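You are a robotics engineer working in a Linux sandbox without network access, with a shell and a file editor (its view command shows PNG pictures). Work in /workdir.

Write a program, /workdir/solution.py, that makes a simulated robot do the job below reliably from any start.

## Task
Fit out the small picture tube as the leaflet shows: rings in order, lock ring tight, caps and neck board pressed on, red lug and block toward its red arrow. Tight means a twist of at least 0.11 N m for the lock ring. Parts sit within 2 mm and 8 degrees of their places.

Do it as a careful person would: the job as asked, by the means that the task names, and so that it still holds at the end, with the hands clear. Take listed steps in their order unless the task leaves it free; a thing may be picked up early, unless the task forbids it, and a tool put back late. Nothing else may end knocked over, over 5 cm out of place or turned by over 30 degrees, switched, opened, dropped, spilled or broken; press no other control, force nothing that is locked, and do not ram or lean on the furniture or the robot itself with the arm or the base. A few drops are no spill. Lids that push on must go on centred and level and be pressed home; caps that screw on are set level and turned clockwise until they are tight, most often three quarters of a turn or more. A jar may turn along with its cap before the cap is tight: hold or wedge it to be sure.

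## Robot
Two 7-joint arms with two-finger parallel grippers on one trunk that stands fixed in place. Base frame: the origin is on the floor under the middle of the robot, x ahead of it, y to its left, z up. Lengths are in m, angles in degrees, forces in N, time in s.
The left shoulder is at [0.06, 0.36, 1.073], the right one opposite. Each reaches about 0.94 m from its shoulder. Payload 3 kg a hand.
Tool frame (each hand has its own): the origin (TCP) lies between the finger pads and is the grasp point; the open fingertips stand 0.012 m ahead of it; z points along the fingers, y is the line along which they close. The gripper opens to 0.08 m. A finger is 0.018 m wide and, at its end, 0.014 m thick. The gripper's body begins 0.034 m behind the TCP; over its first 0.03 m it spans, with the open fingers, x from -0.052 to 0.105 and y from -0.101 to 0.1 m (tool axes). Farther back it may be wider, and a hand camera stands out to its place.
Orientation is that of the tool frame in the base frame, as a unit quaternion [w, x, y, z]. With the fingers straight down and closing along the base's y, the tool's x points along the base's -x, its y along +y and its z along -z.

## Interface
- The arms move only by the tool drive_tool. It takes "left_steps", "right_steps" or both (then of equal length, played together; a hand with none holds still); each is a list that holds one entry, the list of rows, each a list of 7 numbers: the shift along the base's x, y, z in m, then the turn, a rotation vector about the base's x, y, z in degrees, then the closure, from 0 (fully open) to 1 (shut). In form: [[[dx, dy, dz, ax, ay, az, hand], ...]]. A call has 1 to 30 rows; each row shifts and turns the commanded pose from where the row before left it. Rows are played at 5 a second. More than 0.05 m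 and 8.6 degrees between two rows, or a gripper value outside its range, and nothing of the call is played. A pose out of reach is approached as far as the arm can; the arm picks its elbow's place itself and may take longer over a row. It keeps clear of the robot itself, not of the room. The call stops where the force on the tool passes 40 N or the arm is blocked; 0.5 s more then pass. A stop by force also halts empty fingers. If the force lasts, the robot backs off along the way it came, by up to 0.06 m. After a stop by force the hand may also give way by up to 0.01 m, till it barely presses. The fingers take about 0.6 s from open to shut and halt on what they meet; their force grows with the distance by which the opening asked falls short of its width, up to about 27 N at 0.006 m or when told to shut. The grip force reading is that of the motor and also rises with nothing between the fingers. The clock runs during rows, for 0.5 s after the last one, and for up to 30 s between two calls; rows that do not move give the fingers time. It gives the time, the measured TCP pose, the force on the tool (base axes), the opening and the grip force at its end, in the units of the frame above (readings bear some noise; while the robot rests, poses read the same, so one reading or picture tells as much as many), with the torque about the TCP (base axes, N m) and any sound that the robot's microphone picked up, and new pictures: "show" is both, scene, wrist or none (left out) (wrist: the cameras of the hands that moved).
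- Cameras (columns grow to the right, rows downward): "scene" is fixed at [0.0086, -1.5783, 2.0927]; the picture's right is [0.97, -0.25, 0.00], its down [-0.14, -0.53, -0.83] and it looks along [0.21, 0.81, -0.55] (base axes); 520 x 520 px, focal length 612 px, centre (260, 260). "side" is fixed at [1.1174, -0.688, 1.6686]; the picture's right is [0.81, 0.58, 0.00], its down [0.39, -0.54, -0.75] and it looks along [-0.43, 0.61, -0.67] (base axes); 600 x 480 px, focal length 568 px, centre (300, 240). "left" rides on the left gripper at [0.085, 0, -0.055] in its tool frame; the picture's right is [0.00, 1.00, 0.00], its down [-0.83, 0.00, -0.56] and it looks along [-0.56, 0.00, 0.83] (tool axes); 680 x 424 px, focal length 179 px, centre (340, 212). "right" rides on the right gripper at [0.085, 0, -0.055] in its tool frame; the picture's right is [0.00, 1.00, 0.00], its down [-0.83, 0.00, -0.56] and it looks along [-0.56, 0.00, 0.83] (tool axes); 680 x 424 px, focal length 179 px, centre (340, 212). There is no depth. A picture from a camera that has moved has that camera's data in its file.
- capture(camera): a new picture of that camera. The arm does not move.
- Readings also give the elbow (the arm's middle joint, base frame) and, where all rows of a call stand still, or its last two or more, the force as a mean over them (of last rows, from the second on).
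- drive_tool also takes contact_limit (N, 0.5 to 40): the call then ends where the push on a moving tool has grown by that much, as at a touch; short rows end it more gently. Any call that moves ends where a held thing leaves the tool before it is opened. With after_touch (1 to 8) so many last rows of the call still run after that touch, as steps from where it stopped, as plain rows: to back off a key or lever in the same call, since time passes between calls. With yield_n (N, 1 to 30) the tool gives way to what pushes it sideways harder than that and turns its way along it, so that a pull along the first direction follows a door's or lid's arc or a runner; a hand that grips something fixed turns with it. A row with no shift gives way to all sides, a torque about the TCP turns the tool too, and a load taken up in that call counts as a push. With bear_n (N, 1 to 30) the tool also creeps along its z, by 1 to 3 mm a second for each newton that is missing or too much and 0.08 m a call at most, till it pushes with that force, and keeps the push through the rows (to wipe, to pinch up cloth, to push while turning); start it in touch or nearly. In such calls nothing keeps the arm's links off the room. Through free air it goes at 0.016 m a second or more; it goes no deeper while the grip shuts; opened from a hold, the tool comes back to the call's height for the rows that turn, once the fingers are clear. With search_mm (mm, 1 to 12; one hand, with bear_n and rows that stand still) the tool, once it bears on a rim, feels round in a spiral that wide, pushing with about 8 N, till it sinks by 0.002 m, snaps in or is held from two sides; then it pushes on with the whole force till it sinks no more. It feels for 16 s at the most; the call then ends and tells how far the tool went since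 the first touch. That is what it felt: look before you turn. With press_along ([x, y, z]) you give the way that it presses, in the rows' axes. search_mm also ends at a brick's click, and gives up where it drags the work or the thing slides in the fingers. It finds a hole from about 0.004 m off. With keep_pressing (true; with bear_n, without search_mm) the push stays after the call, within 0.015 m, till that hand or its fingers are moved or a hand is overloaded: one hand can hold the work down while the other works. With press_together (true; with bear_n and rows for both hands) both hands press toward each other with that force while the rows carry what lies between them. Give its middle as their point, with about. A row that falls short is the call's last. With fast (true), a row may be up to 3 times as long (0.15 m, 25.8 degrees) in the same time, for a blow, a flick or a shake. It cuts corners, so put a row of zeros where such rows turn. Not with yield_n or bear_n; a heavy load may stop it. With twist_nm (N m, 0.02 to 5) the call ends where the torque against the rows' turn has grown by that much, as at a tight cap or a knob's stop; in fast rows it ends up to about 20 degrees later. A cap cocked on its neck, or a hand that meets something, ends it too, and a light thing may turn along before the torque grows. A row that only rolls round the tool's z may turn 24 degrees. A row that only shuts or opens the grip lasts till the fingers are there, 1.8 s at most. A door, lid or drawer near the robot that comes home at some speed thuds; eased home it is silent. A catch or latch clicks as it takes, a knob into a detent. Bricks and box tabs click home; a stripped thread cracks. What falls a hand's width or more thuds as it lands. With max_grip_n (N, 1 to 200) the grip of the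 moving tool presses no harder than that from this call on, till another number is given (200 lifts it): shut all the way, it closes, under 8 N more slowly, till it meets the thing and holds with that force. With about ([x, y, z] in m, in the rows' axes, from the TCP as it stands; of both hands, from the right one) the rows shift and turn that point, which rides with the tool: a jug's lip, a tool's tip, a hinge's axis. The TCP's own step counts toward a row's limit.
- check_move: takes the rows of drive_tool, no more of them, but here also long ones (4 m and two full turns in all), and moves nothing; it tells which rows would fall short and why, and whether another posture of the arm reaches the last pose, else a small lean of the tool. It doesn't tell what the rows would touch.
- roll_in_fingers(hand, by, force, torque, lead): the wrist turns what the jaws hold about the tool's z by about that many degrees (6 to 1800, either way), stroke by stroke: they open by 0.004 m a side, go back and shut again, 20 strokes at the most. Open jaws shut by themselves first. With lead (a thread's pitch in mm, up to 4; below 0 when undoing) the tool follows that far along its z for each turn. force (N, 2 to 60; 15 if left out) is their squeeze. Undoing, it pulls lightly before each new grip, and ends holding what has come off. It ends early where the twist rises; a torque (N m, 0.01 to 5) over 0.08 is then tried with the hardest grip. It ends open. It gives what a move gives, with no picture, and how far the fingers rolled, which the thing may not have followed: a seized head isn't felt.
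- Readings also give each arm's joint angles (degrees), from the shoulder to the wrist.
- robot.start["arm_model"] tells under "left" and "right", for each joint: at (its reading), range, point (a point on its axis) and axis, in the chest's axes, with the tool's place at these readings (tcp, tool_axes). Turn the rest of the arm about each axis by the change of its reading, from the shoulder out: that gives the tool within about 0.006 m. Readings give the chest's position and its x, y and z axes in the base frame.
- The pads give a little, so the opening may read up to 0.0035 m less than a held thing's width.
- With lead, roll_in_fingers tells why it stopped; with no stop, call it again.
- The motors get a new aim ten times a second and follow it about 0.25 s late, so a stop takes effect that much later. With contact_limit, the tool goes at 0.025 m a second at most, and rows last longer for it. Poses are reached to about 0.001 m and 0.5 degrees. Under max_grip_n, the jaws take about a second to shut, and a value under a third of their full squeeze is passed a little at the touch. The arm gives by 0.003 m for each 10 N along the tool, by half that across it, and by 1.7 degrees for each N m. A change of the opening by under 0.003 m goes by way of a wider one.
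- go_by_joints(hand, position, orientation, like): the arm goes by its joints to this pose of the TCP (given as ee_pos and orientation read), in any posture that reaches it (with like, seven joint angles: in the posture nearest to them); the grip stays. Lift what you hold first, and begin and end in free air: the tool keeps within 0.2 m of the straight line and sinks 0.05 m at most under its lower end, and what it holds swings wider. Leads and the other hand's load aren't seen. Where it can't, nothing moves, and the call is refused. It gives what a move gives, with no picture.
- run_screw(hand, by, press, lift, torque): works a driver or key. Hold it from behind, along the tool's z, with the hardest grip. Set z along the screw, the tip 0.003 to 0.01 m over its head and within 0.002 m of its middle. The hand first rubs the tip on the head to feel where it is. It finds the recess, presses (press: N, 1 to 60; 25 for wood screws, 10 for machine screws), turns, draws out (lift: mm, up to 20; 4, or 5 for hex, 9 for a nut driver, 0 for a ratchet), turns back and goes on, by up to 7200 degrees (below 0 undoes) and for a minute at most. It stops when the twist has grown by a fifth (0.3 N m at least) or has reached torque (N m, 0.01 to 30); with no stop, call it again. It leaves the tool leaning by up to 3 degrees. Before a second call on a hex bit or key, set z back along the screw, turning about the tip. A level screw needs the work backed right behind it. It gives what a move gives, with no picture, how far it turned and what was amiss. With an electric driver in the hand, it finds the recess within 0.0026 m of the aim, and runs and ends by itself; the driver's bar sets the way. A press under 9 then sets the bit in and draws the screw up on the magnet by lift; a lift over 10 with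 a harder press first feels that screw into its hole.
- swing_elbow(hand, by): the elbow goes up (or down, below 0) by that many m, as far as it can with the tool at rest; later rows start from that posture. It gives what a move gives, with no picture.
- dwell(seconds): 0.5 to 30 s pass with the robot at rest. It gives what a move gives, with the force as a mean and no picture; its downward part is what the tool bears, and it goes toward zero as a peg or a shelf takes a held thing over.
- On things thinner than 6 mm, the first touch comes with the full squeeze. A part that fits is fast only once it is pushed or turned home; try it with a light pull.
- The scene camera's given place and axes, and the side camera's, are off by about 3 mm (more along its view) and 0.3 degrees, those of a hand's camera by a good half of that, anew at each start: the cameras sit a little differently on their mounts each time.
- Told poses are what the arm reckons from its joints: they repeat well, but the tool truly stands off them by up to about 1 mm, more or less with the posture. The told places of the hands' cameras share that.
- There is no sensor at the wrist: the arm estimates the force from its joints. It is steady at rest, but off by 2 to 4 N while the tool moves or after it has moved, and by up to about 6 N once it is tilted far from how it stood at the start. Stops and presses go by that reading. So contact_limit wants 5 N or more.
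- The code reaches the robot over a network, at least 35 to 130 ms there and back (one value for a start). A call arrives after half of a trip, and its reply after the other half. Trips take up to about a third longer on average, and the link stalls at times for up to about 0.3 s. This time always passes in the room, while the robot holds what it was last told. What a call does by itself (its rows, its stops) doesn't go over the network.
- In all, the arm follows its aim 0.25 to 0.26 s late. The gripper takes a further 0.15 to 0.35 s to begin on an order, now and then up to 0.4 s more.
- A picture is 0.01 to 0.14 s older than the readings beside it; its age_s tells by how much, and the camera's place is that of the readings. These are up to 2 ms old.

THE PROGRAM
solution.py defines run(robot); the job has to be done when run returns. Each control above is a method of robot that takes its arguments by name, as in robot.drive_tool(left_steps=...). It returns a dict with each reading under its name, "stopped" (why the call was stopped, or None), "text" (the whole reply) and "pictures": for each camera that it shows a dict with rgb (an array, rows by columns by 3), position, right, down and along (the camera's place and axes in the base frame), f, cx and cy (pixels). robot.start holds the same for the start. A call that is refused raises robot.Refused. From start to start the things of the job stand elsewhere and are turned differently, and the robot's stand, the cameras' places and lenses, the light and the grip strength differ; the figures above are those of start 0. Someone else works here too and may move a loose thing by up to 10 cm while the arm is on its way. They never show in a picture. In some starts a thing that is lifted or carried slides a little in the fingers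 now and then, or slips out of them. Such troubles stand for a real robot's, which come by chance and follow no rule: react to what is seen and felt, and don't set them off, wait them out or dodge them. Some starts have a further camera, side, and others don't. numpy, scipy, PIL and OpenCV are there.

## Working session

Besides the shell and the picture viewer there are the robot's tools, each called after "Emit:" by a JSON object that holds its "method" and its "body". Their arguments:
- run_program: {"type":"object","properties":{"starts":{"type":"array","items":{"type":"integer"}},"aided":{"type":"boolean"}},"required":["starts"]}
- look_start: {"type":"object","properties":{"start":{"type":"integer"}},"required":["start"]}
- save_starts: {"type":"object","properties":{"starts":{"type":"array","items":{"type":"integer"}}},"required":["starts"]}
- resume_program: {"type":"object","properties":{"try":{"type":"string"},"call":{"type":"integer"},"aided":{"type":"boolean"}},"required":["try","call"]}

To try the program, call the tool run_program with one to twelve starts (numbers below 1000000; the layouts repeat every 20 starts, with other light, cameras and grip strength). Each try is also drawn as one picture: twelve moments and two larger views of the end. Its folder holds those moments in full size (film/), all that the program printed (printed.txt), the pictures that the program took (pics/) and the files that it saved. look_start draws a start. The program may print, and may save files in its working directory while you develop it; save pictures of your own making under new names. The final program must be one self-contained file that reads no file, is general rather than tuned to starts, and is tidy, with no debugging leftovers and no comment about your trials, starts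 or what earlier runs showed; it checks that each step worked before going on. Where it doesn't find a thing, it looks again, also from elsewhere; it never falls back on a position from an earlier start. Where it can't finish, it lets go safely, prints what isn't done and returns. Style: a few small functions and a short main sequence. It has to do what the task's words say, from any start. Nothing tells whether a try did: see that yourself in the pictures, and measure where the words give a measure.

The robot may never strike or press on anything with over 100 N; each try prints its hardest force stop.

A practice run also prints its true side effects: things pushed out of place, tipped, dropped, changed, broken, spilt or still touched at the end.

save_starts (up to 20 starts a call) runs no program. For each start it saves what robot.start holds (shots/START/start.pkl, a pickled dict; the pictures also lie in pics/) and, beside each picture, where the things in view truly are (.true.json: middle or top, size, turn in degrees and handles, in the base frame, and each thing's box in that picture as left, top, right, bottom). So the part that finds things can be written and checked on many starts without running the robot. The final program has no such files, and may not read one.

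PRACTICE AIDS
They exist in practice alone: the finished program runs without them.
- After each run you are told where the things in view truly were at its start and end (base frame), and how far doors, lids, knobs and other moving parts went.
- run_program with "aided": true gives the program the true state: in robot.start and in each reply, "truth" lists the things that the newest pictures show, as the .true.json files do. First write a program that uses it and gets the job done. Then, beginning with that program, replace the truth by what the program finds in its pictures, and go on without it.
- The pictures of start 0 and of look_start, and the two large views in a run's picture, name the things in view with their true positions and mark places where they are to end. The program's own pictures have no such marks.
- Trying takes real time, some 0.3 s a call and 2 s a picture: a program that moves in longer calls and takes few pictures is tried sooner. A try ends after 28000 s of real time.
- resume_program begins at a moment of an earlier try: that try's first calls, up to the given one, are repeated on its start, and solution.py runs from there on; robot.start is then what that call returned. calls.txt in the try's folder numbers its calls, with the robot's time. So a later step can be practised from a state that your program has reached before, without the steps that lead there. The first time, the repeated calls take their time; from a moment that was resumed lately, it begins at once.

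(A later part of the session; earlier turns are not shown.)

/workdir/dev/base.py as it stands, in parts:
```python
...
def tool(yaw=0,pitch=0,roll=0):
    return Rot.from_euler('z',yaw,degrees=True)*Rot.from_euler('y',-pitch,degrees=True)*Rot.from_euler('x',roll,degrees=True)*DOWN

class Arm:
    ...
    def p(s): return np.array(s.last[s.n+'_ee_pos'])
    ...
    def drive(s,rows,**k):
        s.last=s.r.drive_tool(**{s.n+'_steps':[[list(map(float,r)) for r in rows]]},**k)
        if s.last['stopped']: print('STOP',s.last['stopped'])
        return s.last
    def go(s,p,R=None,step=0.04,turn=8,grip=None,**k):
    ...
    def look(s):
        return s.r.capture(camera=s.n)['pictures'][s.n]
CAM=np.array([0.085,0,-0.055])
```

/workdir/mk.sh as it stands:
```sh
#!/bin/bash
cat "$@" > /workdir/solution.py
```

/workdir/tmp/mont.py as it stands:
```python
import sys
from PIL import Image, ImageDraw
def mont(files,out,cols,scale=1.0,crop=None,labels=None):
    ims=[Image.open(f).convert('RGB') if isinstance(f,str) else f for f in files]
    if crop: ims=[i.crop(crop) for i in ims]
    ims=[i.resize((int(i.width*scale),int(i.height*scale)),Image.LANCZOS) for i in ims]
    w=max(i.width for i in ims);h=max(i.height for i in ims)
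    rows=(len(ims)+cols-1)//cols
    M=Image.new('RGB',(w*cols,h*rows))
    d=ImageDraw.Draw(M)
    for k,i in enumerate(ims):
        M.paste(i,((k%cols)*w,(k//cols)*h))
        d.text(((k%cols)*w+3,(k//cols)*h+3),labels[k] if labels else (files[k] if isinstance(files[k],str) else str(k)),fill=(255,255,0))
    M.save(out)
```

View /workdir/tmp/a.png

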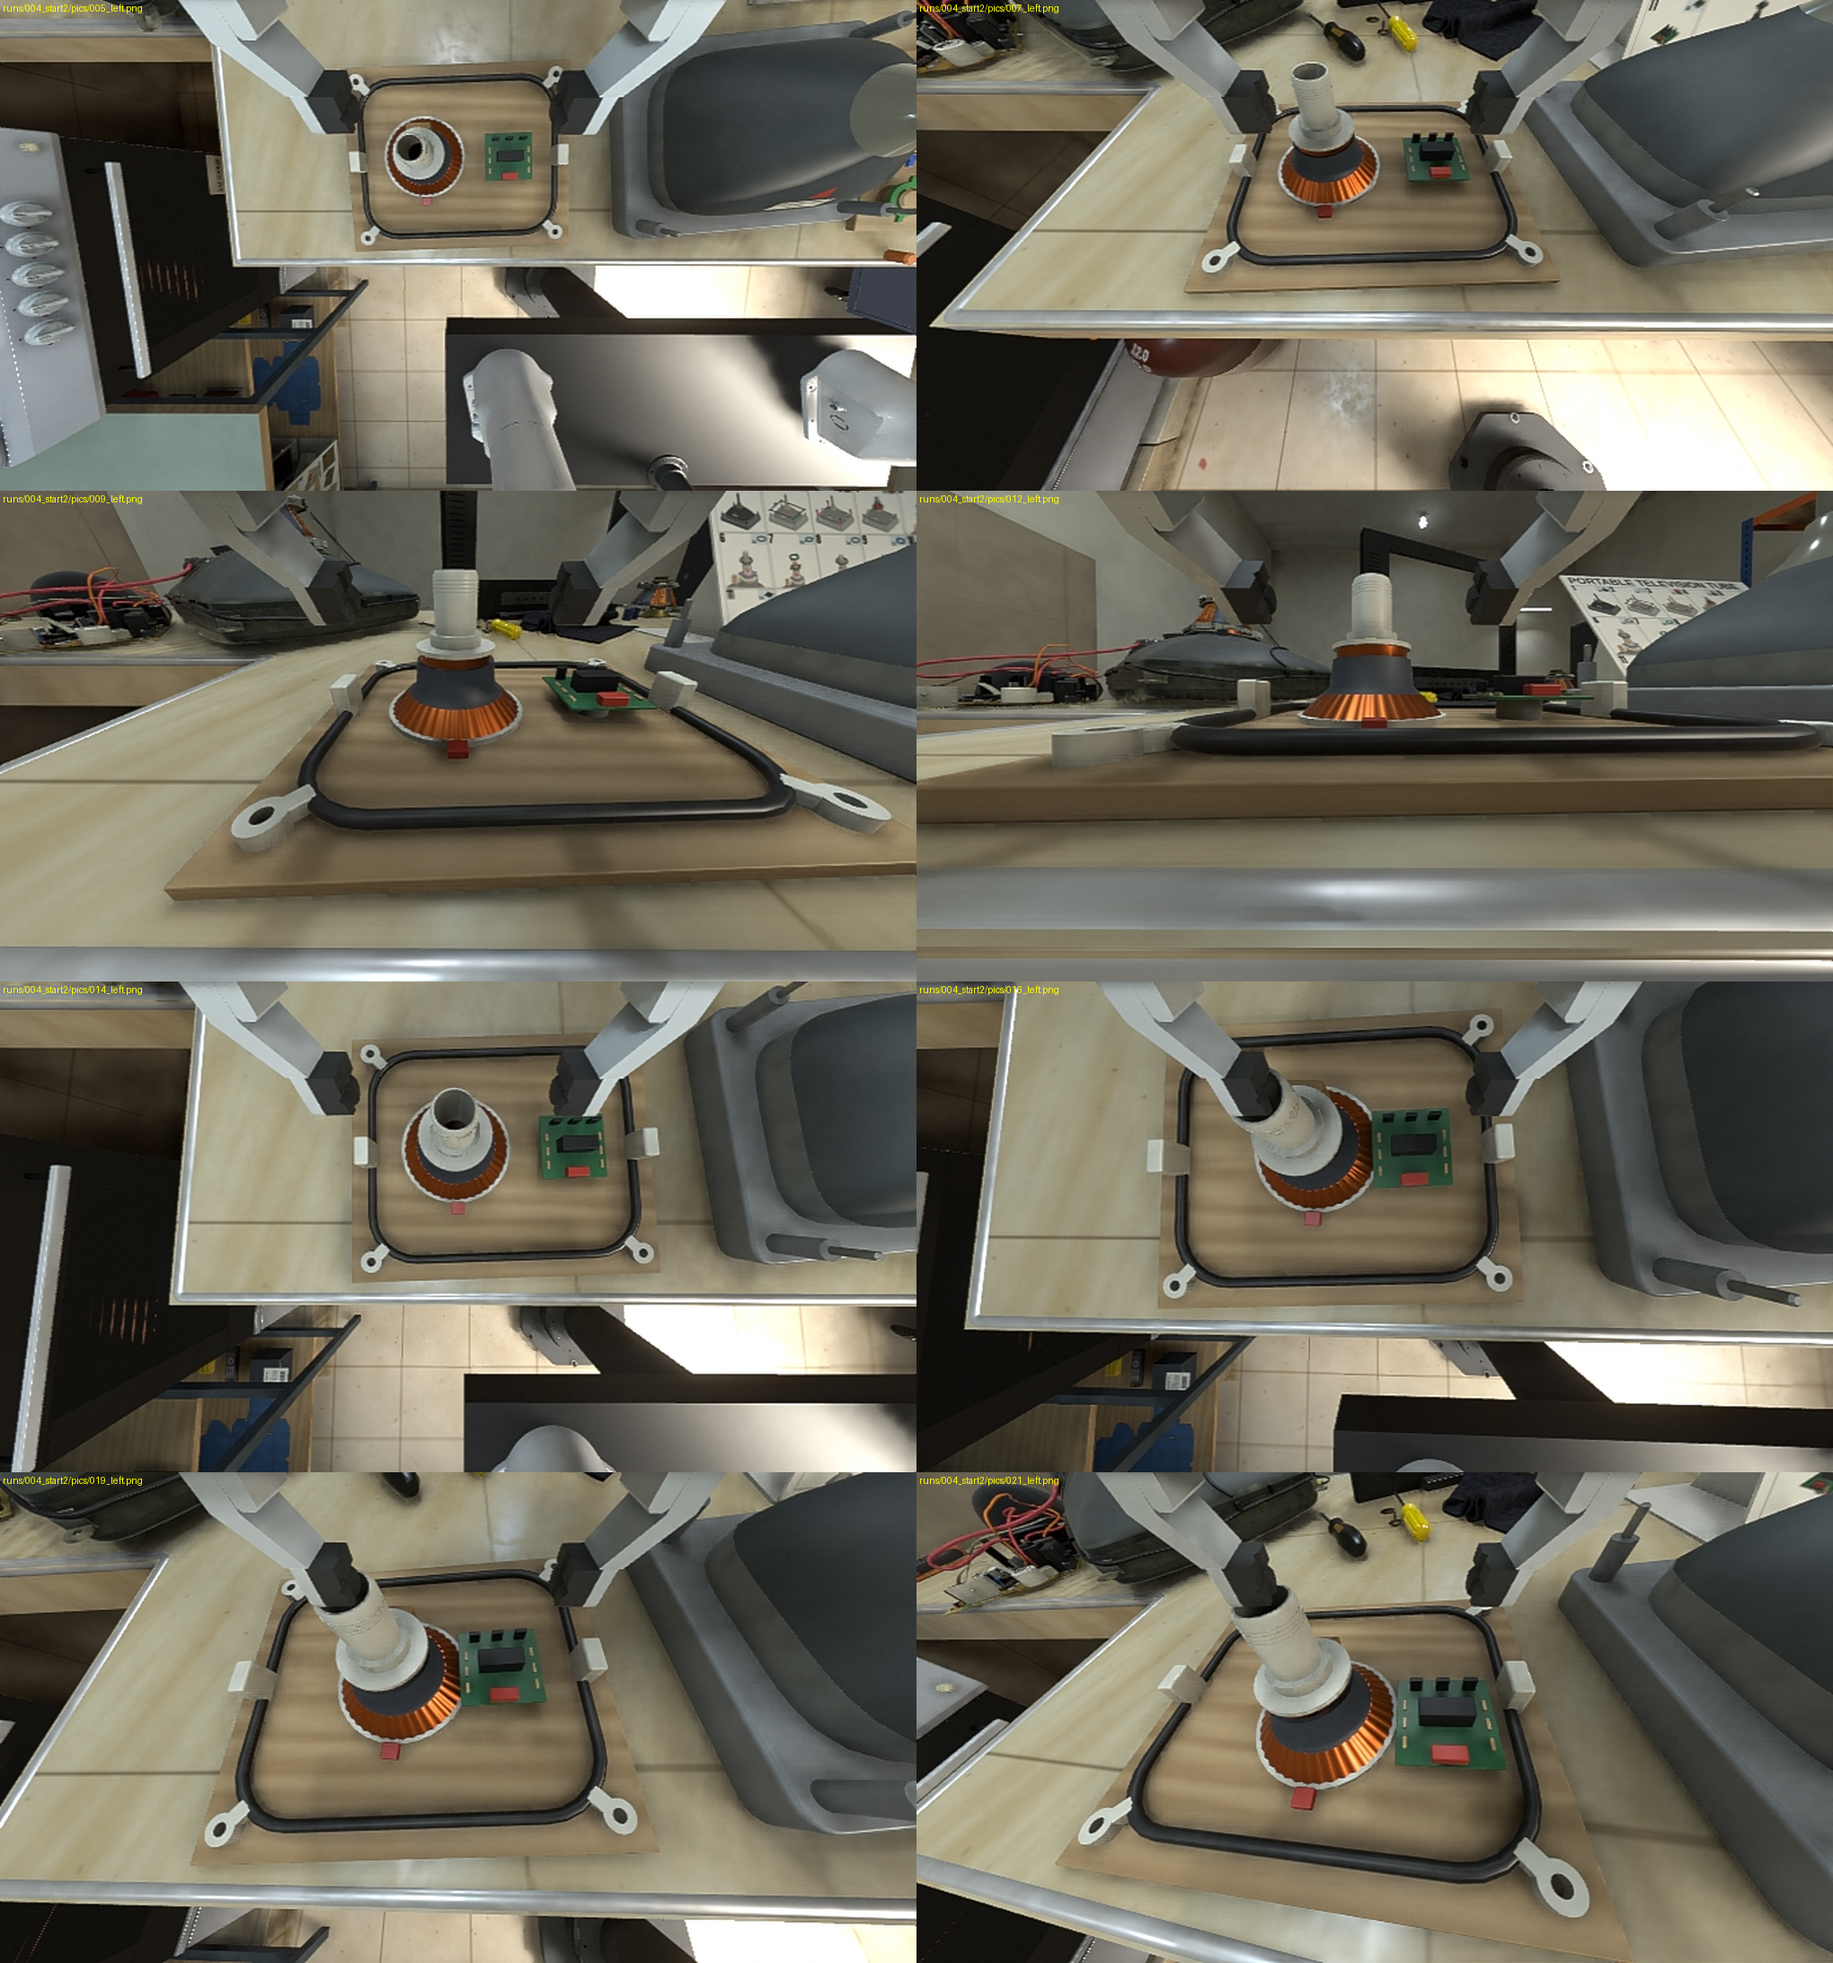

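View /workdir/tmp/b.png

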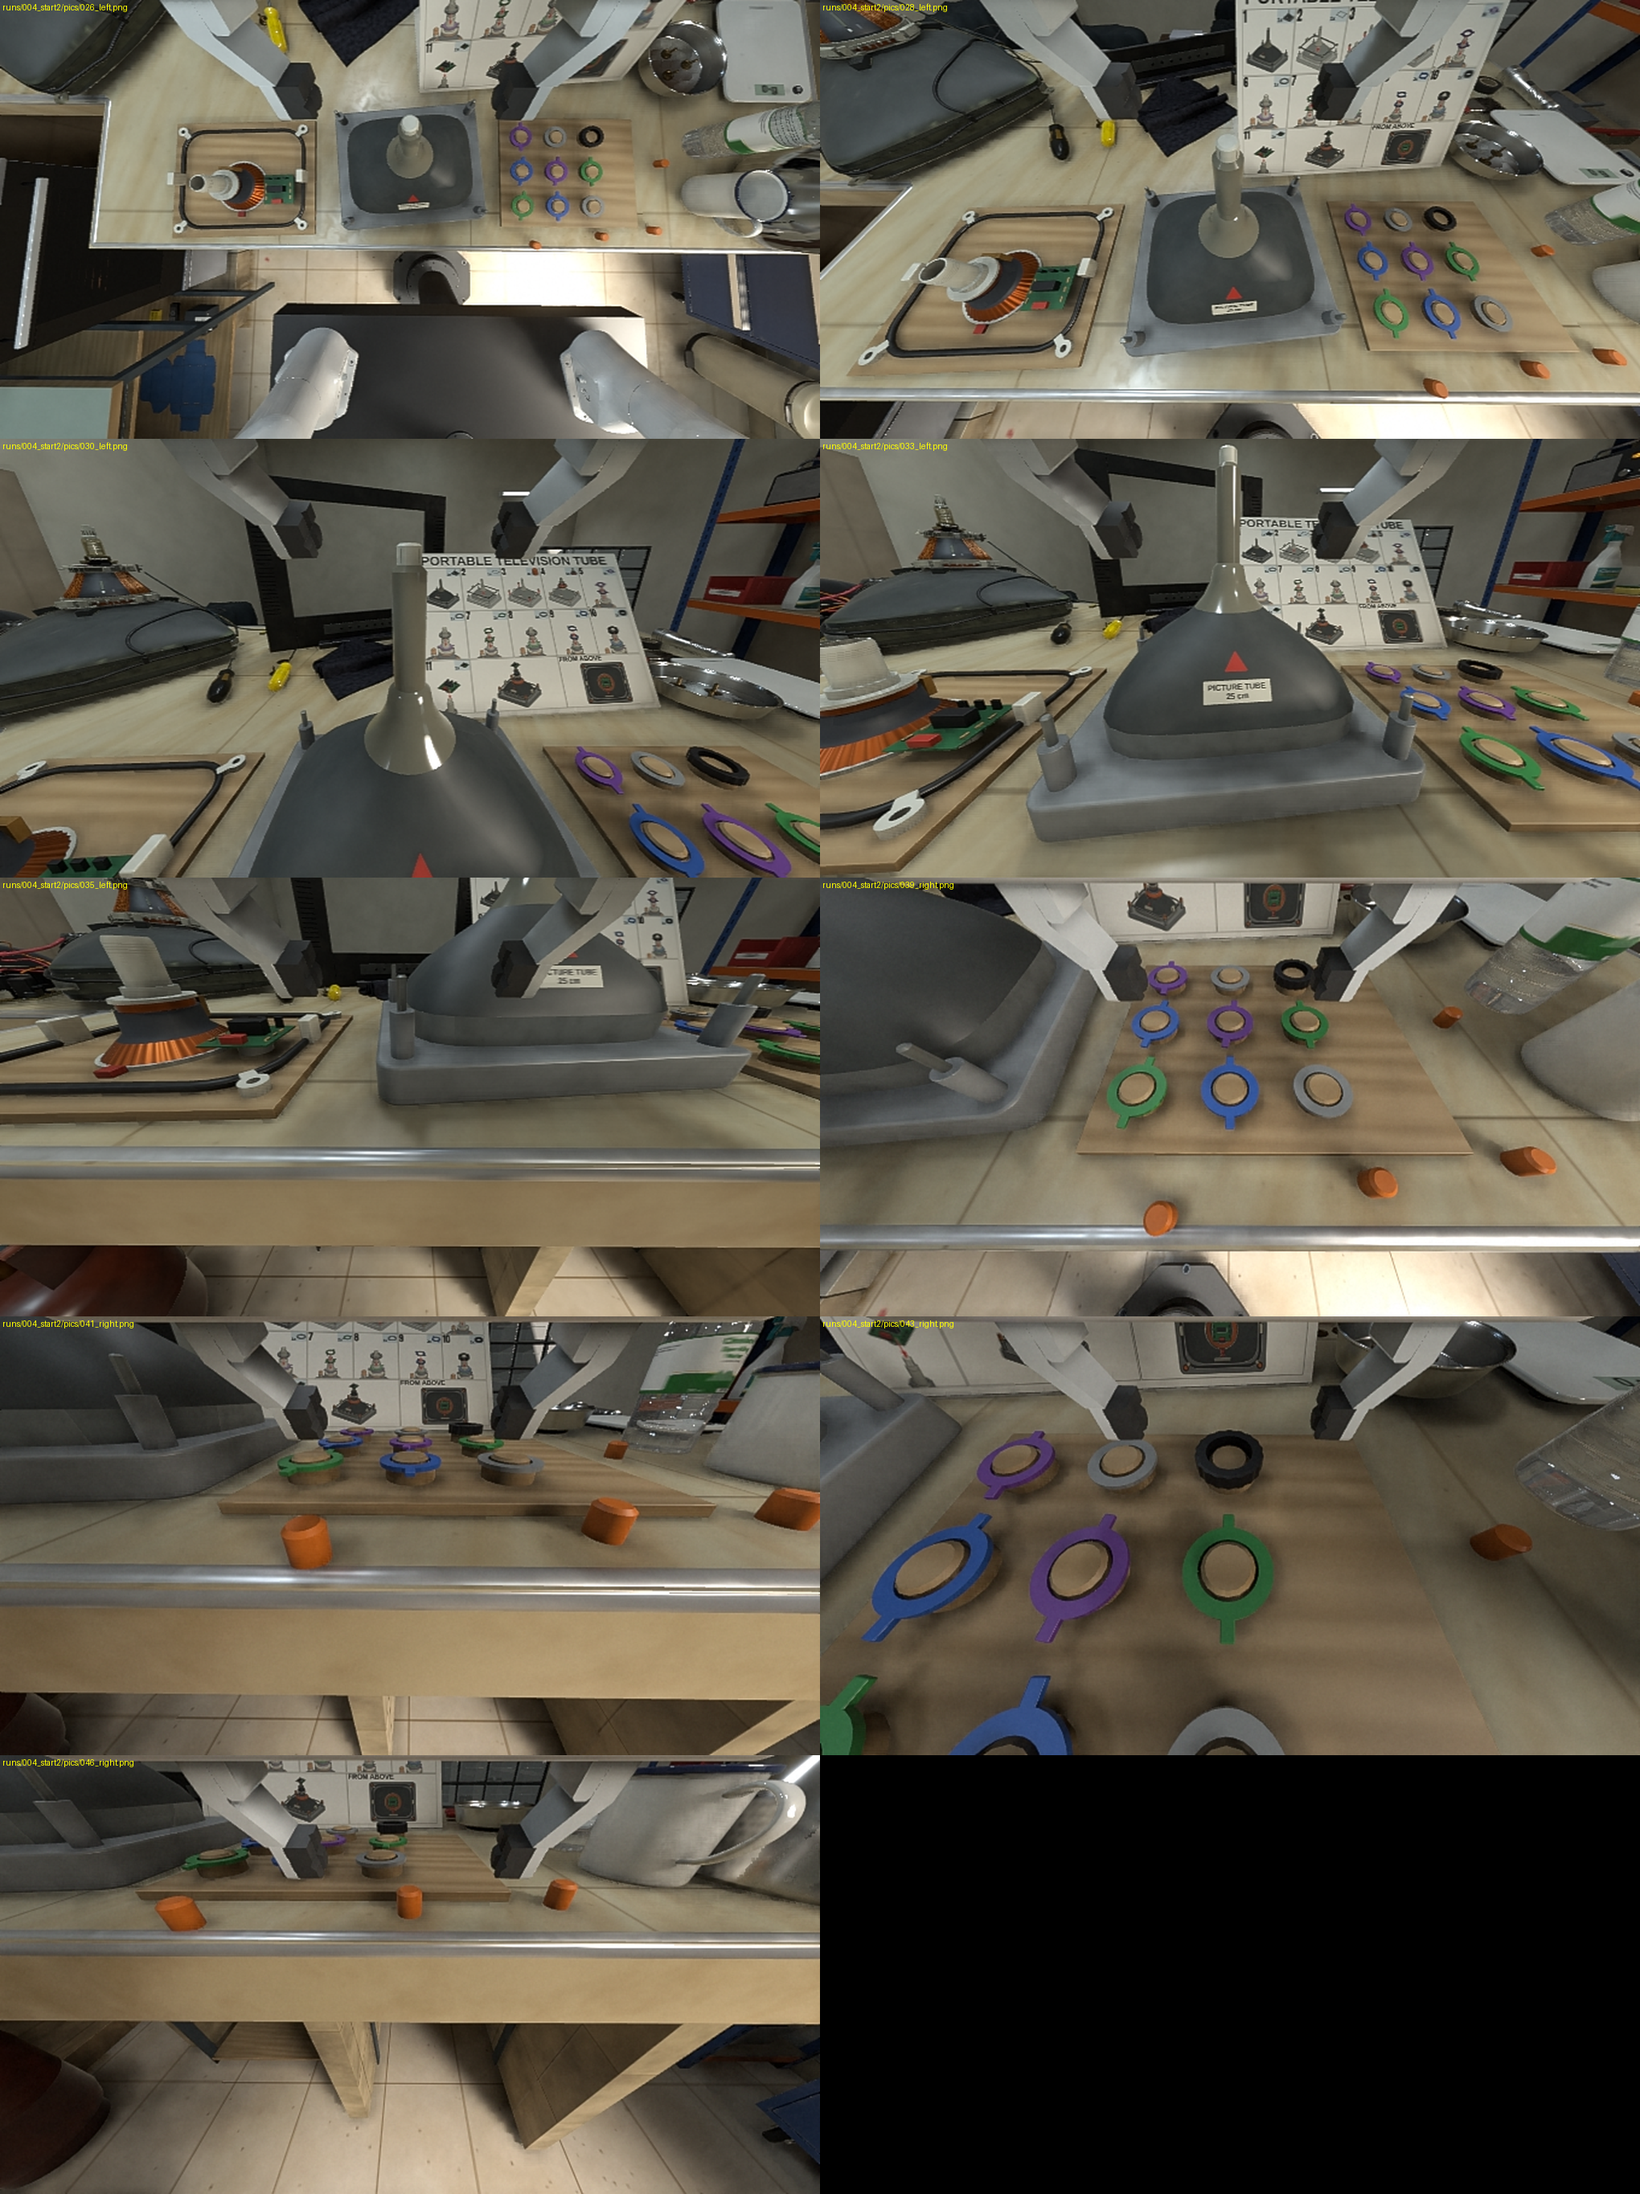

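View /workdir/runs/004_start2/film.png

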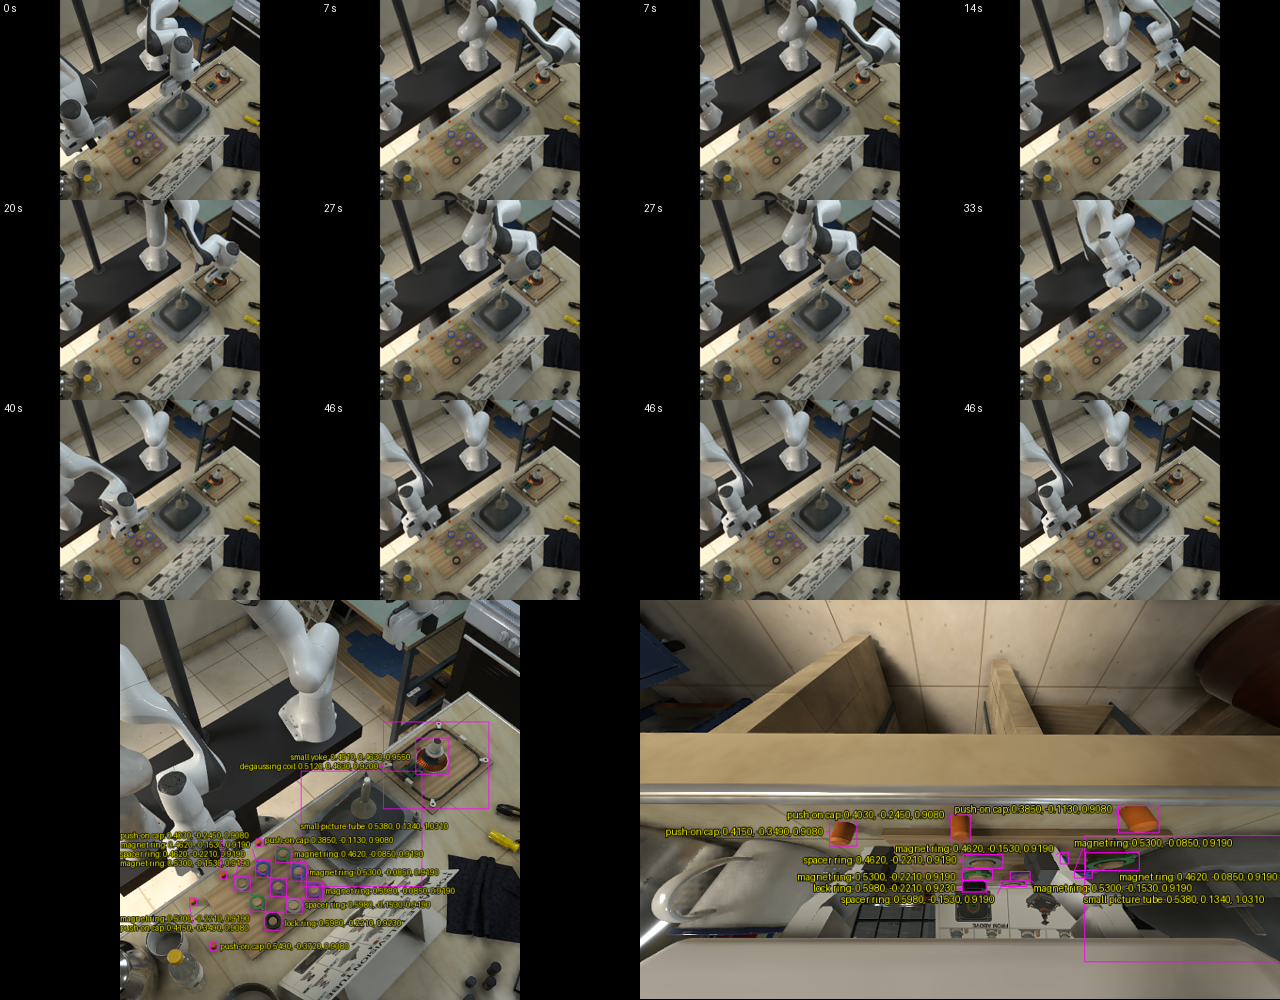

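```bash
cd /workdir; cat > tmp/tools.py <<'E'
import json, numpy as np, cv2, glob
from PIL import Image, ImageDraw
def load(f):
    c=json.load(open(f[:-4]+'.json'))
    for k in ('position','right','down','along'): c[k]=np.array(c[k])
    c['rgb']=np.array(Image.open(f).convert('RGB'))
    return c
def proj(c,P):
    d=np.asarray(P)-c['position']; z=d@c['along']
    return np.stack([c['cx']+c['f']*(d@c['right'])/z, c['cy']+c['f']*(d@c['down'])/z],-1)
def rect(c,o,u,v,ur,vr,s=4,tick=10,gain=1.0,off=0.5):
    """plane o+u*a+v*b, a,b in mm; v is up"""
    a=np.arange(ur[0],ur[1],1/s); b=np.arange(vr[1],vr[0],-1/s)
    P=np.array(o)+a[None,:,None]*np.array(u)/1000+b[:,None,None]*np.array(v)/1000
    q=(proj(c,P)-off).astype(np.float32)
    im=cv2.remap(c['rgb'],q[...,0],q[...,1],cv2.INTER_CUBIC)
    im=Image.fromarray(np.clip(im*gain,0,255).astype(np.uint8)); d=ImageDraw.Draw(im,'RGBA')
    for t in range(int(np.ceil(ur[0]/tick))*tick,int(ur[1]),tick):
        x=(t-ur[0])*s; d.line([x,0,x,im.height],fill=(0,255,255,60)); d.text((x+1,im.height-11),str(t),fill=(255,255,0))
    for t in range(int(np.ceil(vr[0]/tick))*tick,int(vr[1]),tick):
        y=(vr[1]-t)*s; d.line([0,y,im.width,y],fill=(0,255,255,60)); d.text((0,y-10),str(t),fill=(255,255,0))
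    return im
def side(c,xy,ur,vr,**k):
    d=np.array(xy)-c['position'][:2]; d/=np.linalg.norm(d)
    return rect(c,[xy[0],xy[1],0],[d[1],-d[0],0],[0,0,1],ur,vr,**k)
def top(c,xyz,yaw,ur,vr,**k):
    a=np.radians(yaw)
    return rect(c,xyz,[np.cos(a),np.sin(a),0],[-np.sin(a),np.cos(a),0],ur,vr,**k)
def row(ims,out,cols=None):
    cols=cols or len(ims)
    rows=[ims[i:i+cols] for i in range(0,len(ims),cols)]
    M=Image.new('RGB',(max(sum(i.width for i in r) for r in rows),sum(max(i.height for i in r) for r in rows))); y=0
    for r in rows:
        x=0
        for i in r: M.paste(i,(x,y)); x+=i.width
        y+=max(i.height for i in r)
    M.save(out)
E
python3 - <<'E'
import sys; sys.path.insert(0,'tmp')
from tools import *
L=lambda n,h='left': load(f'runs/004_start2/pics/{n:03d}_{h}.png')
for n in (9,12,30,33,35): print(n,L(n)['position'])
row([side(L(12),[0.514,0.505],(-60,60),(900,1010),s=5,gain=1.3),side(L(9),[0.514,0.505],(-60,60),(900,1010),s=5,gain=1.3),side(L(12),[0.514,0.405],(-45,45),(900,960),s=5,gain=1.3),
 side(L(30),[0.538,0.134],(-45,45),(1010,1175),s=5,gain=1.3),side(L(33),[0.538,0.134],(-60,60),(1010,1175),s=5,gain=1.3),side(L(35),[0.433,0.2443],(-25,25),(900,990),s=8,gain=1.3)],'tmp/a.png',3)
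E
```

```text
9 [0.3462 0.5044 1.0002]
12 [0.3417 0.5042 0.9268]
30 [0.3993 0.1343 1.1537]
33 [0.3184 0.1337 1.071 ]
35 [0.2964 0.2388 0.992 ]
```

View /workdir/tmp/a.png

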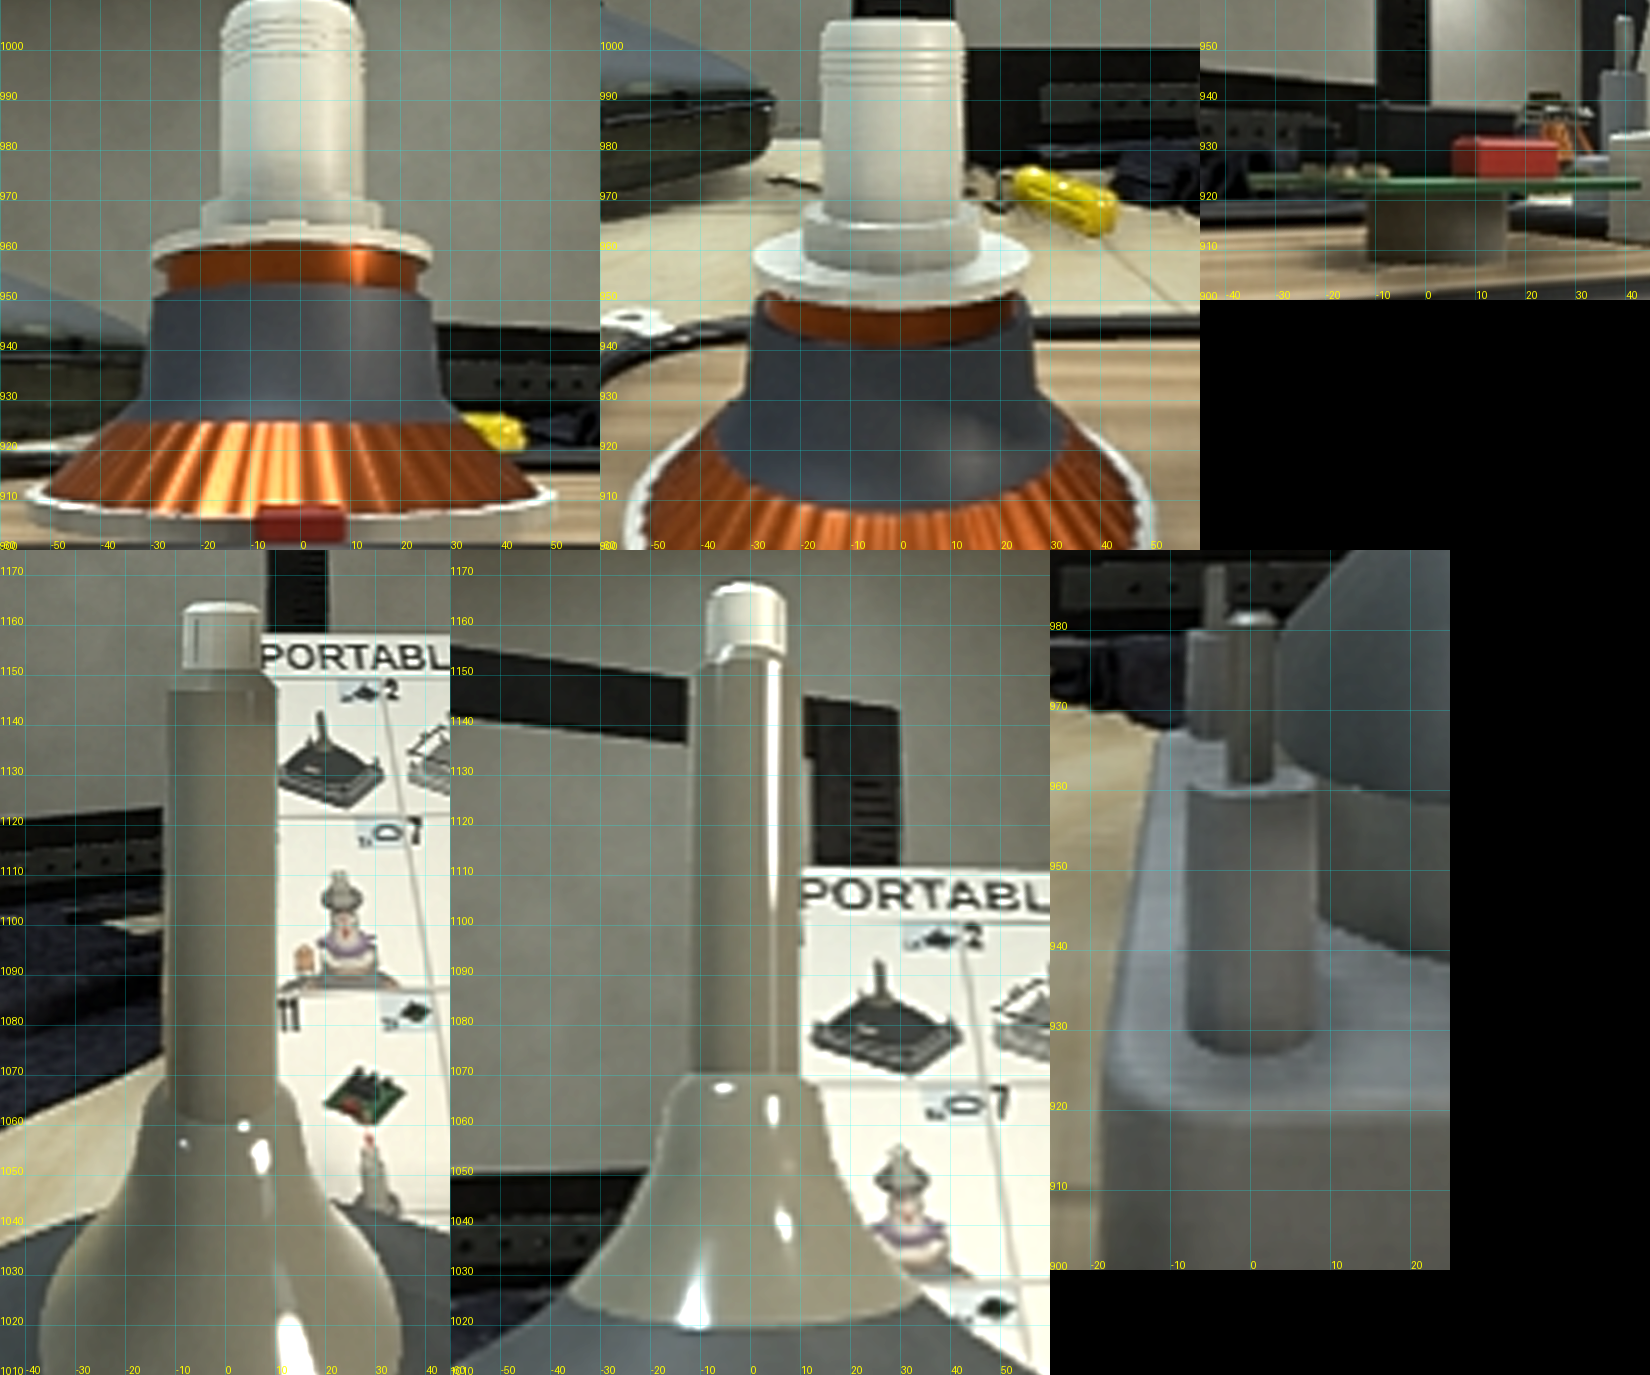

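```bash
cd /workdir; cat >> dev/base.py <<'E'
def rz(a): return Rot.from_euler('z',a,degrees=True)
def truth(robot,name,rep=None):
    return [t for t in (rep or robot.start)['truth'] if t['name']==name]
def brief(a,tag=''):
    r=a.last;n=a.n
    print(tag,'t',r['clock'],'p',r[n+'_ee_pos'],'F',r[n+'_ft_force'],'T',r[n+'_ft_torque'],'gap',r[n+'_finger_gap'],r[n+'_gripper_force'],[x for x in r['text'].split('\n') if 'sound' in x or 'heard' in x])
def settle(a,p,R,n=3):
    for i in range(n):
        a.go(p,R)
        e=np.array(p)-a.p; ea=(R*a.R.inv()).as_rotvec(degrees=True)
        print('  err',np.round(e*1000,2),np.round(ea,2))
def view(a,tgt,dist,yaw,pitch):
    R=tool(yaw,pitch)
    d=R.apply([-0.70,0,0.714])
    c=np.array(tgt)-d*dist
    a.go(c-R.apply(CAM),R)
    return a.look()
E
cat > dev/e3.py <<'E'
def run(robot):
    a=Arm(robot,'right'); l=Arm(robot,'left')
    print(robot.start.keys()); print(robot.start['truth'][:2])
    T=np.array([0.538,0.134,1.162])
    l.go([0.35,0.5,1.25])
    a.go([0.45,-0.1,1.3])
    # probe palm with the neck top
    R=tool(0,0)
    for dx in (0,0.02,0.03,0.04,0.05,-0.02,-0.03,-0.04,-0.05,-0.07,-0.09,-0.11):
        # dx: tool x of the neck axis
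        a.go([T[0]+dx,T[1],1.16 if dx else 1.2],R)
        settle(a,[T[0]+dx,T[1],1.14],R,2 if dx==0 else 1)
        r=a.drive([[0,0,-0.003,0,0,0,0]]*22,contact_limit=6)
        print('dx',dx,'tool z of neck top',round(a.p[2]-1.162,4)); brief(a)
        a.go(a.p*[1,1,0]+[0,0,1.16],R)
    a.go([T[0]-0.11,T[1],1.25],R)
    a.go([0.45,-0.15,1.25],R)
    view(a,[0.538,0.134,1.11],0.22,60,45)
    Y=np.array([0.514,0.505,0.985])
    R=tool(0,50)
    l.go(Y+[-0.05,0,0.1],R)
    l.go(Y+[-0.05,0,0.04],R)
    settle(l,Y,R)
    l.grip=1; l.drive([[0,0,0,0,0,0,1]]*4); brief(l,'grip')
    l.look()
    l.go(Y+[0,0,0.28],R); brief(l)
    l.look()
    R2=tool(3,50)
    settle(l,[T[0],T[1],1.26],R2)
    l.look(); a.look()
    for i in range(8):
        r=l.drive([[0,0,-0.004,0,0,0,1]]*7,contact_limit=7); brief(l,'down')
        if r['stopped']: break
    l.look(); a.look()
    l.grip=0; l.drive([[0,0,0,0,0,0,0]]*4); brief(l,'open')
    l.go(l.p+[-0.08,0,0.03])
    l.look(); a.look()
    print(robot.capture(camera='left')['truth'])
E
./mk.sh dev/base.py dev/e3.py
```

```text
(no output)
```

Emit:
{"method": "run_program", "body": {"starts": [2], "aided": true}}

```text
start 2: the program ran to its end; ended at 114 s after 80 calls; force stops 0; side effects: none; picture: runs/005_start2/film.png
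truly, at the start (base frame, m): small picture tube middle [0.538, 0.134, 1.031], turned -85.0 degrees; degaussing coil middle [0.512, 0.463, 0.92], turned -88.0 degrees; small yoke middle [0.509, 0.505, 0.955], turned -88.0 degrees; magnet ring middle [0.53, -0.153, 0.919], turned -9.0 degrees; magnet ring middle [0.598, -0.085, 0.919], turned 0.0 degrees; spacer ring middle [0.462, -0.221, 0.919], turned -90.0 degrees; magnet ring middle [0.462, -0.085, 0.919], turned -9.0 degrees; magnet ring middle [0.53, -0.221, 0.919], turned 0.0 degrees; spacer ring middle [0.598, -0.153, 0.919], turned -90.0 degrees; magnet ring middle [0.53, -0.085, 0.919], turned -9.0 degrees; magnet ring middle [0.462, -0.153, 0.919], turned 0.0 degrees; push-on cap middle [0.403, -0.245, 0.908], turned -169.0 degrees; push-on cap middle [0.549, -0.372, 0.908], turned 142.0 degrees; push-on cap middle [0.415, -0.349, 0.908], turned -163.0 degrees; push-on cap middle [0.385, -0.113, 0.908], turned 41.0 degrees; lock ring middle [0.598, -0.221, 0.923], turned -90.0 degrees
truly, at the end (base frame, m): small picture tube middle [0.538, 0.134, 1.031], turned -85.0 degrees; degaussing coil middle [0.512, 0.463, 0.92], turned -88.0 degrees; small yoke middle [0.533, 0.133, 1.069], turned -85.0 degrees; magnet ring middle [0.53, -0.153, 0.919], turned -9.0 degrees; magnet ring middle [0.598, -0.085, 0.919], turned 0.0 degrees; spacer ring middle [0.462, -0.221, 0.919], turned -90.0 degrees; magnet ring middle [0.462, -0.085, 0.919], turned -9.0 degrees; magnet ring middle [0.53, -0.221, 0.919], turned 0.0 degrees; spacer ring middle [0.598, -0.153, 0.919], turned -90.0 degrees; magnet ring middle [0.53, -0.085, 0.919], turned -9.0 degrees; magnet ring middle [0.462, -0.153, 0.919], turned 0.0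 degrees; push-on cap middle [0.403, -0.245, 0.908], turned -169.0 degrees; push-on cap middle [0.549, -0.372, 0.908], turned 142.0 degrees; push-on cap middle [0.415, -0.349, 0.908], turned -163.0 degrees; push-on cap middle [0.385, -0.113, 0.908], turned 41.0 degrees; lock ring middle [0.598, -0.221, 0.923], turned -90.0 degrees

down t 110.2 p [0.5381, 0.1343, 1.164] F [2.0, 1.9, -3.1] T [-0.27, 0.11, 0.01] gap 0.0273 43.7 []
open t 112.5 p [0.5384, 0.1345, 1.1644] F [3.4, 3.0, 0.5] T [-0.21, 0.01, -0.04] gap 0.0801 0.2 []
[{'name': 'small picture tube', 'centre': [0.538, 0.134, 1.031], 'size': [0.274, 0.226, 0.262], 'yaw': -85.0, 'tilt': 0, 'foot_top_z': [0.9, 1.162]}, {'name': 'degaussing coil', 'centre': [0.512, 0.463, 0.92], 'size': [0.256, 0.208, 0.027], 'yaw': -88.0, 'tilt': 0, 'foot_top_z': [0.907, 0.934]}, {'name': 'small yoke', 'centre': [0.533, 0.133, 1.069], 'size': [0.1, 0.11, 0.095], 'yaw': -85.0, 'tilt': 0, 'foot_top_z': [1.022, 1.117]}, {'name': 'magnet ring', 'centre': [0.53, -0.153, 0.919], 'size': [0.058, 0.042, 0.003], 'yaw': -9.0, 'tilt': 0, 'foot_top_z': [0.918, 0.921]}, {'name': 'magnet ring', 'centre': [0.598, -0.085, 0.919], 'size': [0.058, 0.042, 0.003], 'yaw': 0.0, 'tilt': 0, 'foot_top_z': [0.918, 0.921]}, {'name': 'spacer ring', 'centre': [0.462, -0.221, 0.919], 'size': [0.042, 0.042, 0.003], 'yaw': -90.0, 'tilt': 0, 'foot_top_z': [0.918, 0.921]}, {'name': 'magnet ring', 'centre': [0.462, -0.085, 0.919], 'size': [0.058, 0.042, 0.003], 'yaw': -9.0, 'tilt': 0, 'foot_top_z': [0.918, 0.921]}, {'name': 'magnet ring', 'centre': [0.53, -0.221, 0.919], 'size': [0.058, 0.042, 0.003], 'yaw': 0.0, 'tilt': 0, 'foot_top_z': [0.918, 0.921]}, {'name': 'spacer ring', 'centre': [0.598, -0.153, 0.919], 'size': [0.042, 0.042, 0.003], 'yaw': -90.0, 'tilt': 0, 'foot_top_z':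 [0.918, 0.921]}, {'name': 'magnet ring', 'centre': [0.53, -0.085, 0.919], 'size': [0.058, 0.042, 0.003], 'yaw': -9.0, 'tilt': 0, 'foot_top_z': [0.918, 0.921]}, {'name': 'magnet ring', 'centre': [0.462, -0.153, 0.919], 'size': [0.058, 0.042, 0.003], 'yaw': 0.0, 'tilt': 0, 'foot_top_z': [0.918, 0.921]}, {'name': 'push-on cap', 'centre': [0.403, -0.245, 0.908], 'size': [0.016, 0.016, 0.017], 'yaw': -169.0, 'tilt': 0, 'foot_top_z': [0.9, 0.917]}, {'name': 'push-on cap', 'centre': [0.549, -0.372, 0.908], 'size': [0.016, 0.016, 0.017], 'yaw': 142.0, 'tilt': 0, 'foot_top_z': [0.9, 0.917]}, {'name': 'push-on cap', 'centre': [0.415, -0.349, 0.908], 'size': [0.016, 0.016, 0.017], 'yaw': -163.0, 'tilt': 0, 'foot_top_z': [0.9, 0.917]}, {'name': 'push-on cap', 'centre': [0.385, -0.113, 0.908], 'size': [0.016, 0.016, 0.017], 'yaw': 41.0, 'tilt': 0, 'foot_top_z': [0.9, 0.917]}, {'name': 'lock ring', 'centre': [0.598, -0.221, 0.923], 'size': [0.043, 0.043, 0.011], 'yaw': -90.0, 'tilt': 0, 'foot_top_z': [0.918, 0.929]}]
```

```bash
cd /workdir; cut -c1-220 runs/005_start2/printed.txt; cat > tmp/show.py <<'E'
import sys,glob; sys.path.insert(0,'/workdir/tmp')
from mont import mont
from PIL import Image
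# show.py run [idx list or slice] [cols] [scale] [crop]
run=glob.glob(f'/workdir/runs/{int(sys.argv[1]):03d}_*')[0]
fs=[f for f in sorted(glob.glob(run+'/pics/*.png'),key=lambda f:(int(f.split('/')[-1].split('_')[0]),f)) if not f.split('/')[-1].startswith('000')]
sel=sys.argv[2] if len(sys.argv)>2 else ':'
if ':' in sel: fs=eval(f'fs[{sel}]')
else: fs=[f for f in fs if int(f.split('/')[-1].split('_')[0]) in eval('['+sel+']')]
cols=int(sys.argv[3]) if len(sys.argv)>3 else 3
sc=float(sys.argv[4]) if len(sys.argv)>4 else 1
crop=eval(sys.argv[5]) if len(sys.argv)>5 else (120,50,560,424)
mont([Image.open(f).rotate(180 if 'left' in f or 'right' in f else 0) for f in fs],'/workdir/tmp/a.png',cols,sc,crop,labels=[f.split('/')[-1] for f in fs])
print(len(fs))
E
python3 tmp/show.py 5 : 3 1.2
```

```text
dict_keys(['stopped', 'text', 'clock', 'left_ee_pos', 'left_orientation', 'left_ft_force', 'left_ft_torque', 'left_finger_gap', 'left_gripper_force', 'left_joint angles', 'left_elbow', 'right_ee_pos', 'right_orientation'
[{'name': 'small picture tube', 'centre': [0.538, 0.134, 1.031], 'size': [0.274, 0.226, 0.262], 'yaw': -85.0, 'tilt': 0, 'foot_top_z': [0.9, 1.162]}, {'name': 'degaussing coil', 'centre': [0.512, 0.463, 0.92], 'size': [0
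  err [-0.9  0.7 -0.1] [ 0.    0.11 -0.34]
  err [ 0.1 -0.3  0. ] [-0.34 -0.46  0.23]
STOP stopped in row 7 (right hand): the force on the tool changed by as much as was asked; the commanded pose now lies on the row's line, as far along as the tool got
dx 0 tool z of neck top -0.0346
 t 10.8 p [0.5382, 0.1348, 1.1274] F [-0.2, -0.7, 0.6] T [0.03, -0.02, -0.04] gap 0.0801 0.0 []
  err [-0.3  0.6 -0.8] [ 0.34 -0.23  0.11]
STOP stopped in row 7 (right hand): the force on the tool changed by as much as was asked; the commanded pose now lies on the row's line, as far along as the tool got
dx 0.02 tool z of neck top -0.0351
 t 15.2 p [0.5588, 0.1339, 1.1269] F [0.2, 0.0, -1.1] T [-0.05, -0.18, -0.12] gap 0.0801 0.1 []
  err [-0.1 -0.5 -0.5] [-0.11  0.11 -0.34]
dx 0.03 tool z of neck top -0.0864
 t 22.4 p [0.5685, 0.1345, 1.0756] F [1.4, 0.8, 2.5] T [0.02, 0.0, 0.03] gap 0.0801 0.1 []
  err [-0.1  0.9 -1. ] [-0.23  0.23  0.11]
STOP stopped in row 22 (right hand): the force on the tool changed by as much as was asked; the commanded pose now lies on the row's line, as far along as the tool got
dx 0.04 tool z of neck top -0.0825
 t 30.1 p [0.5781, 0.133, 1.0795] F [0.6, 0.5, 1.0] T [-0.18, -0.05, -0.15] gap 0.0801 0.1 []
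  err [0.3 0.2 0.8] [-0.11 -0.34 -0.34]
STOP stopped in row 22 (right hand): the force on the tool changed by as much as was asked; the commanded pose now lies on the row's line, as far along as the tool got
dx 0.05 tool z of neck top -0.0792
 t 37.8 p [0.5879, 0.134, 1.0828] F [-0.4, 0.2, 0.6] T [-0.02, -0.07, 0.06] gap 0.0801 0.1 []
  err [-0.6  0.1 -1.1] [0.34 0.   0.  ]
STOP stopped in row 7 (right hand): the force on the tool changed by as much as was asked; the commanded pose now lies on the row's line, as far along as the tool got
dx -0.02 tool z of neck top -0.0349
 t 42.5 p [0.5183, 0.1343, 1.1271] F [-0.6, -0.5, 1.4] T [-0.02, -0.23, 0.03] gap 0.0801 0.1 []
  err [ 0.4 -0.3 -1.6] [0.34 0.11 0.  ]
STOP stopped in row 11 (right hand): the force on the tool changed by as much as was asked; the commanded pose now lies on the row's line, as far along as the tool got
dx -0.03 tool z of neck top -0.0454
 t 47.5 p [0.5083, 0.1344, 1.1166] F [0.3, 0.5, 0.8] T [-0.06, -0.07, 0.11] gap 0.0801 0.1 []
  err [ 0.3  0.1 -0.9] [ 0.   -0.34  0.  ]
STOP stopped in row 11 (right hand): the force on the tool changed by as much as was asked; the commanded pose now lies on the row's line, as far along as the tool got
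dx -0.04 tool z of neck top -0.0454
 t 52.8 p [0.4984, 0.1337, 1.1166] F [0.0, 0.0, -0.7] T [-0.07, -0.16, -0.07] gap 0.0801 0.0 []
  err [ 0.8 -0.3 -0.8] [-0.11  0.11  0.  ]
STOP stopped in row 10 (right hand): the force on the tool changed by as much as was asked; the commanded pose now lies on the row's line, as far along as the tool got
dx -0.05 tool z of neck top -0.0455
 t 57.9 p [0.4876, 0.1346, 1.1165] F [0.1, 0.3, 1.4] T [-0.09, -0.03, 0.02] gap 0.0801 0.1 []
  err [0.2 0.1 0.5] [-0.11  0.11  0.  ]
dx -0.07 tool z of neck top -0.0886
 t 65.5 p [0.4683, 0.1343, 1.0734] F [0.5, 0.3, -0.1] T [0.13, -0.01, 0.0] gap 0.0801 0.0 []
  err [ 0.7  0.4 -1. ] [-0.11  0.    0.  ]
dx -0.09 tool z of neck top -0.0875
 t 73.2 p [0.4478, 0.1339, 1.0745] F [0.1, 0.5, 0.1] T [-0.08, -0.14, 0.0] gap 0.0801 0.0 []
  err [-0.3  0.4 -0.8] [-0.11  0.11  0.11]
dx -0.11 tool z of neck top -0.0876
 t 81.0 p [0.4283, 0.1342, 1.0744] F [0.2, -0.4, 0.4] T [-0.09, -0.12, 0.13] gap 0.0801 0.0 []
  err [-0.8  0.4 -0.2] [ 0.37 -0.2   0.3 ]
  err [ 0.5 -0.1  0.3] [-0.1   0.05  0.21]
  err [-0.3  0.3  0.1] [-0.11  0.05 -0.3 ]
grip t 96.0 p [0.5143, 0.5046, 0.985] F [2.7, 0.1, -0.5] T [0.08, 0.02, 0.26] gap 0.0273 44.5 []
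 t 98.4 p [0.5138, 0.5049, 1.2656] F [2.0, 0.0, -3.6] T [0.1, -0.28, 0.01] gap 0.0273 44.4 []
  err [-0.2  0.   0.9] [ 0.04 -0.3   0.49]
  err [-0.1  0.2  0.3] [-0.02 -0.31  0.08]
  err [ 0.3 -0.2  0. ] [-0.1   0.46 -0.33]
down t 104.7 p [0.5381, 0.134, 1.232] F [0.4, -0.6, -2.5] T [0.13, -0.24, 0.06] gap 0.0273 44.5 []
down t 106.6 p [0.5377, 0.1341, 1.2043] F [2.4, 0.1, -2.5] T [0.1, -0.09, 0.17] gap 0.0273 43.7 []
down t 108.6 p [0.5378, 0.134, 1.1757] F [1.7, -0.2, -1.8] T [-0.1, -0.26, 0.16] gap 0.0273 43.9 []
STOP stopped in row 5 (left hand): the force on the tool changed by as much as was asked (hand on the other arm); the commanded pose now lies on the row's line, as far along as the tool got
down t 110.2 p [0.5381, 0.1343, 1.164] F [2.0, 1.9, -3.1] T [-0.27, 0.11, 0.01] gap 0.0273 43.7 []
open t 112.5 p [0.5384, 0.1345, 1.1644] F [3.4, 3.0, 0.5] T [-0.21, 0.01, -0.04] gap 0.0801 0.2 []
[{'name': 'small picture tube', 'centre': [0.538, 0.134, 1.031], 'size': [0.274, 0.226, 0.262], 'yaw': -85.0, 'tilt': 0, 'foot_top_z': [0.9, 1.162]}, {'name': 'degaussing coil', 'centre': [0.512, 0.463, 0.92], 'size': [0
10
```

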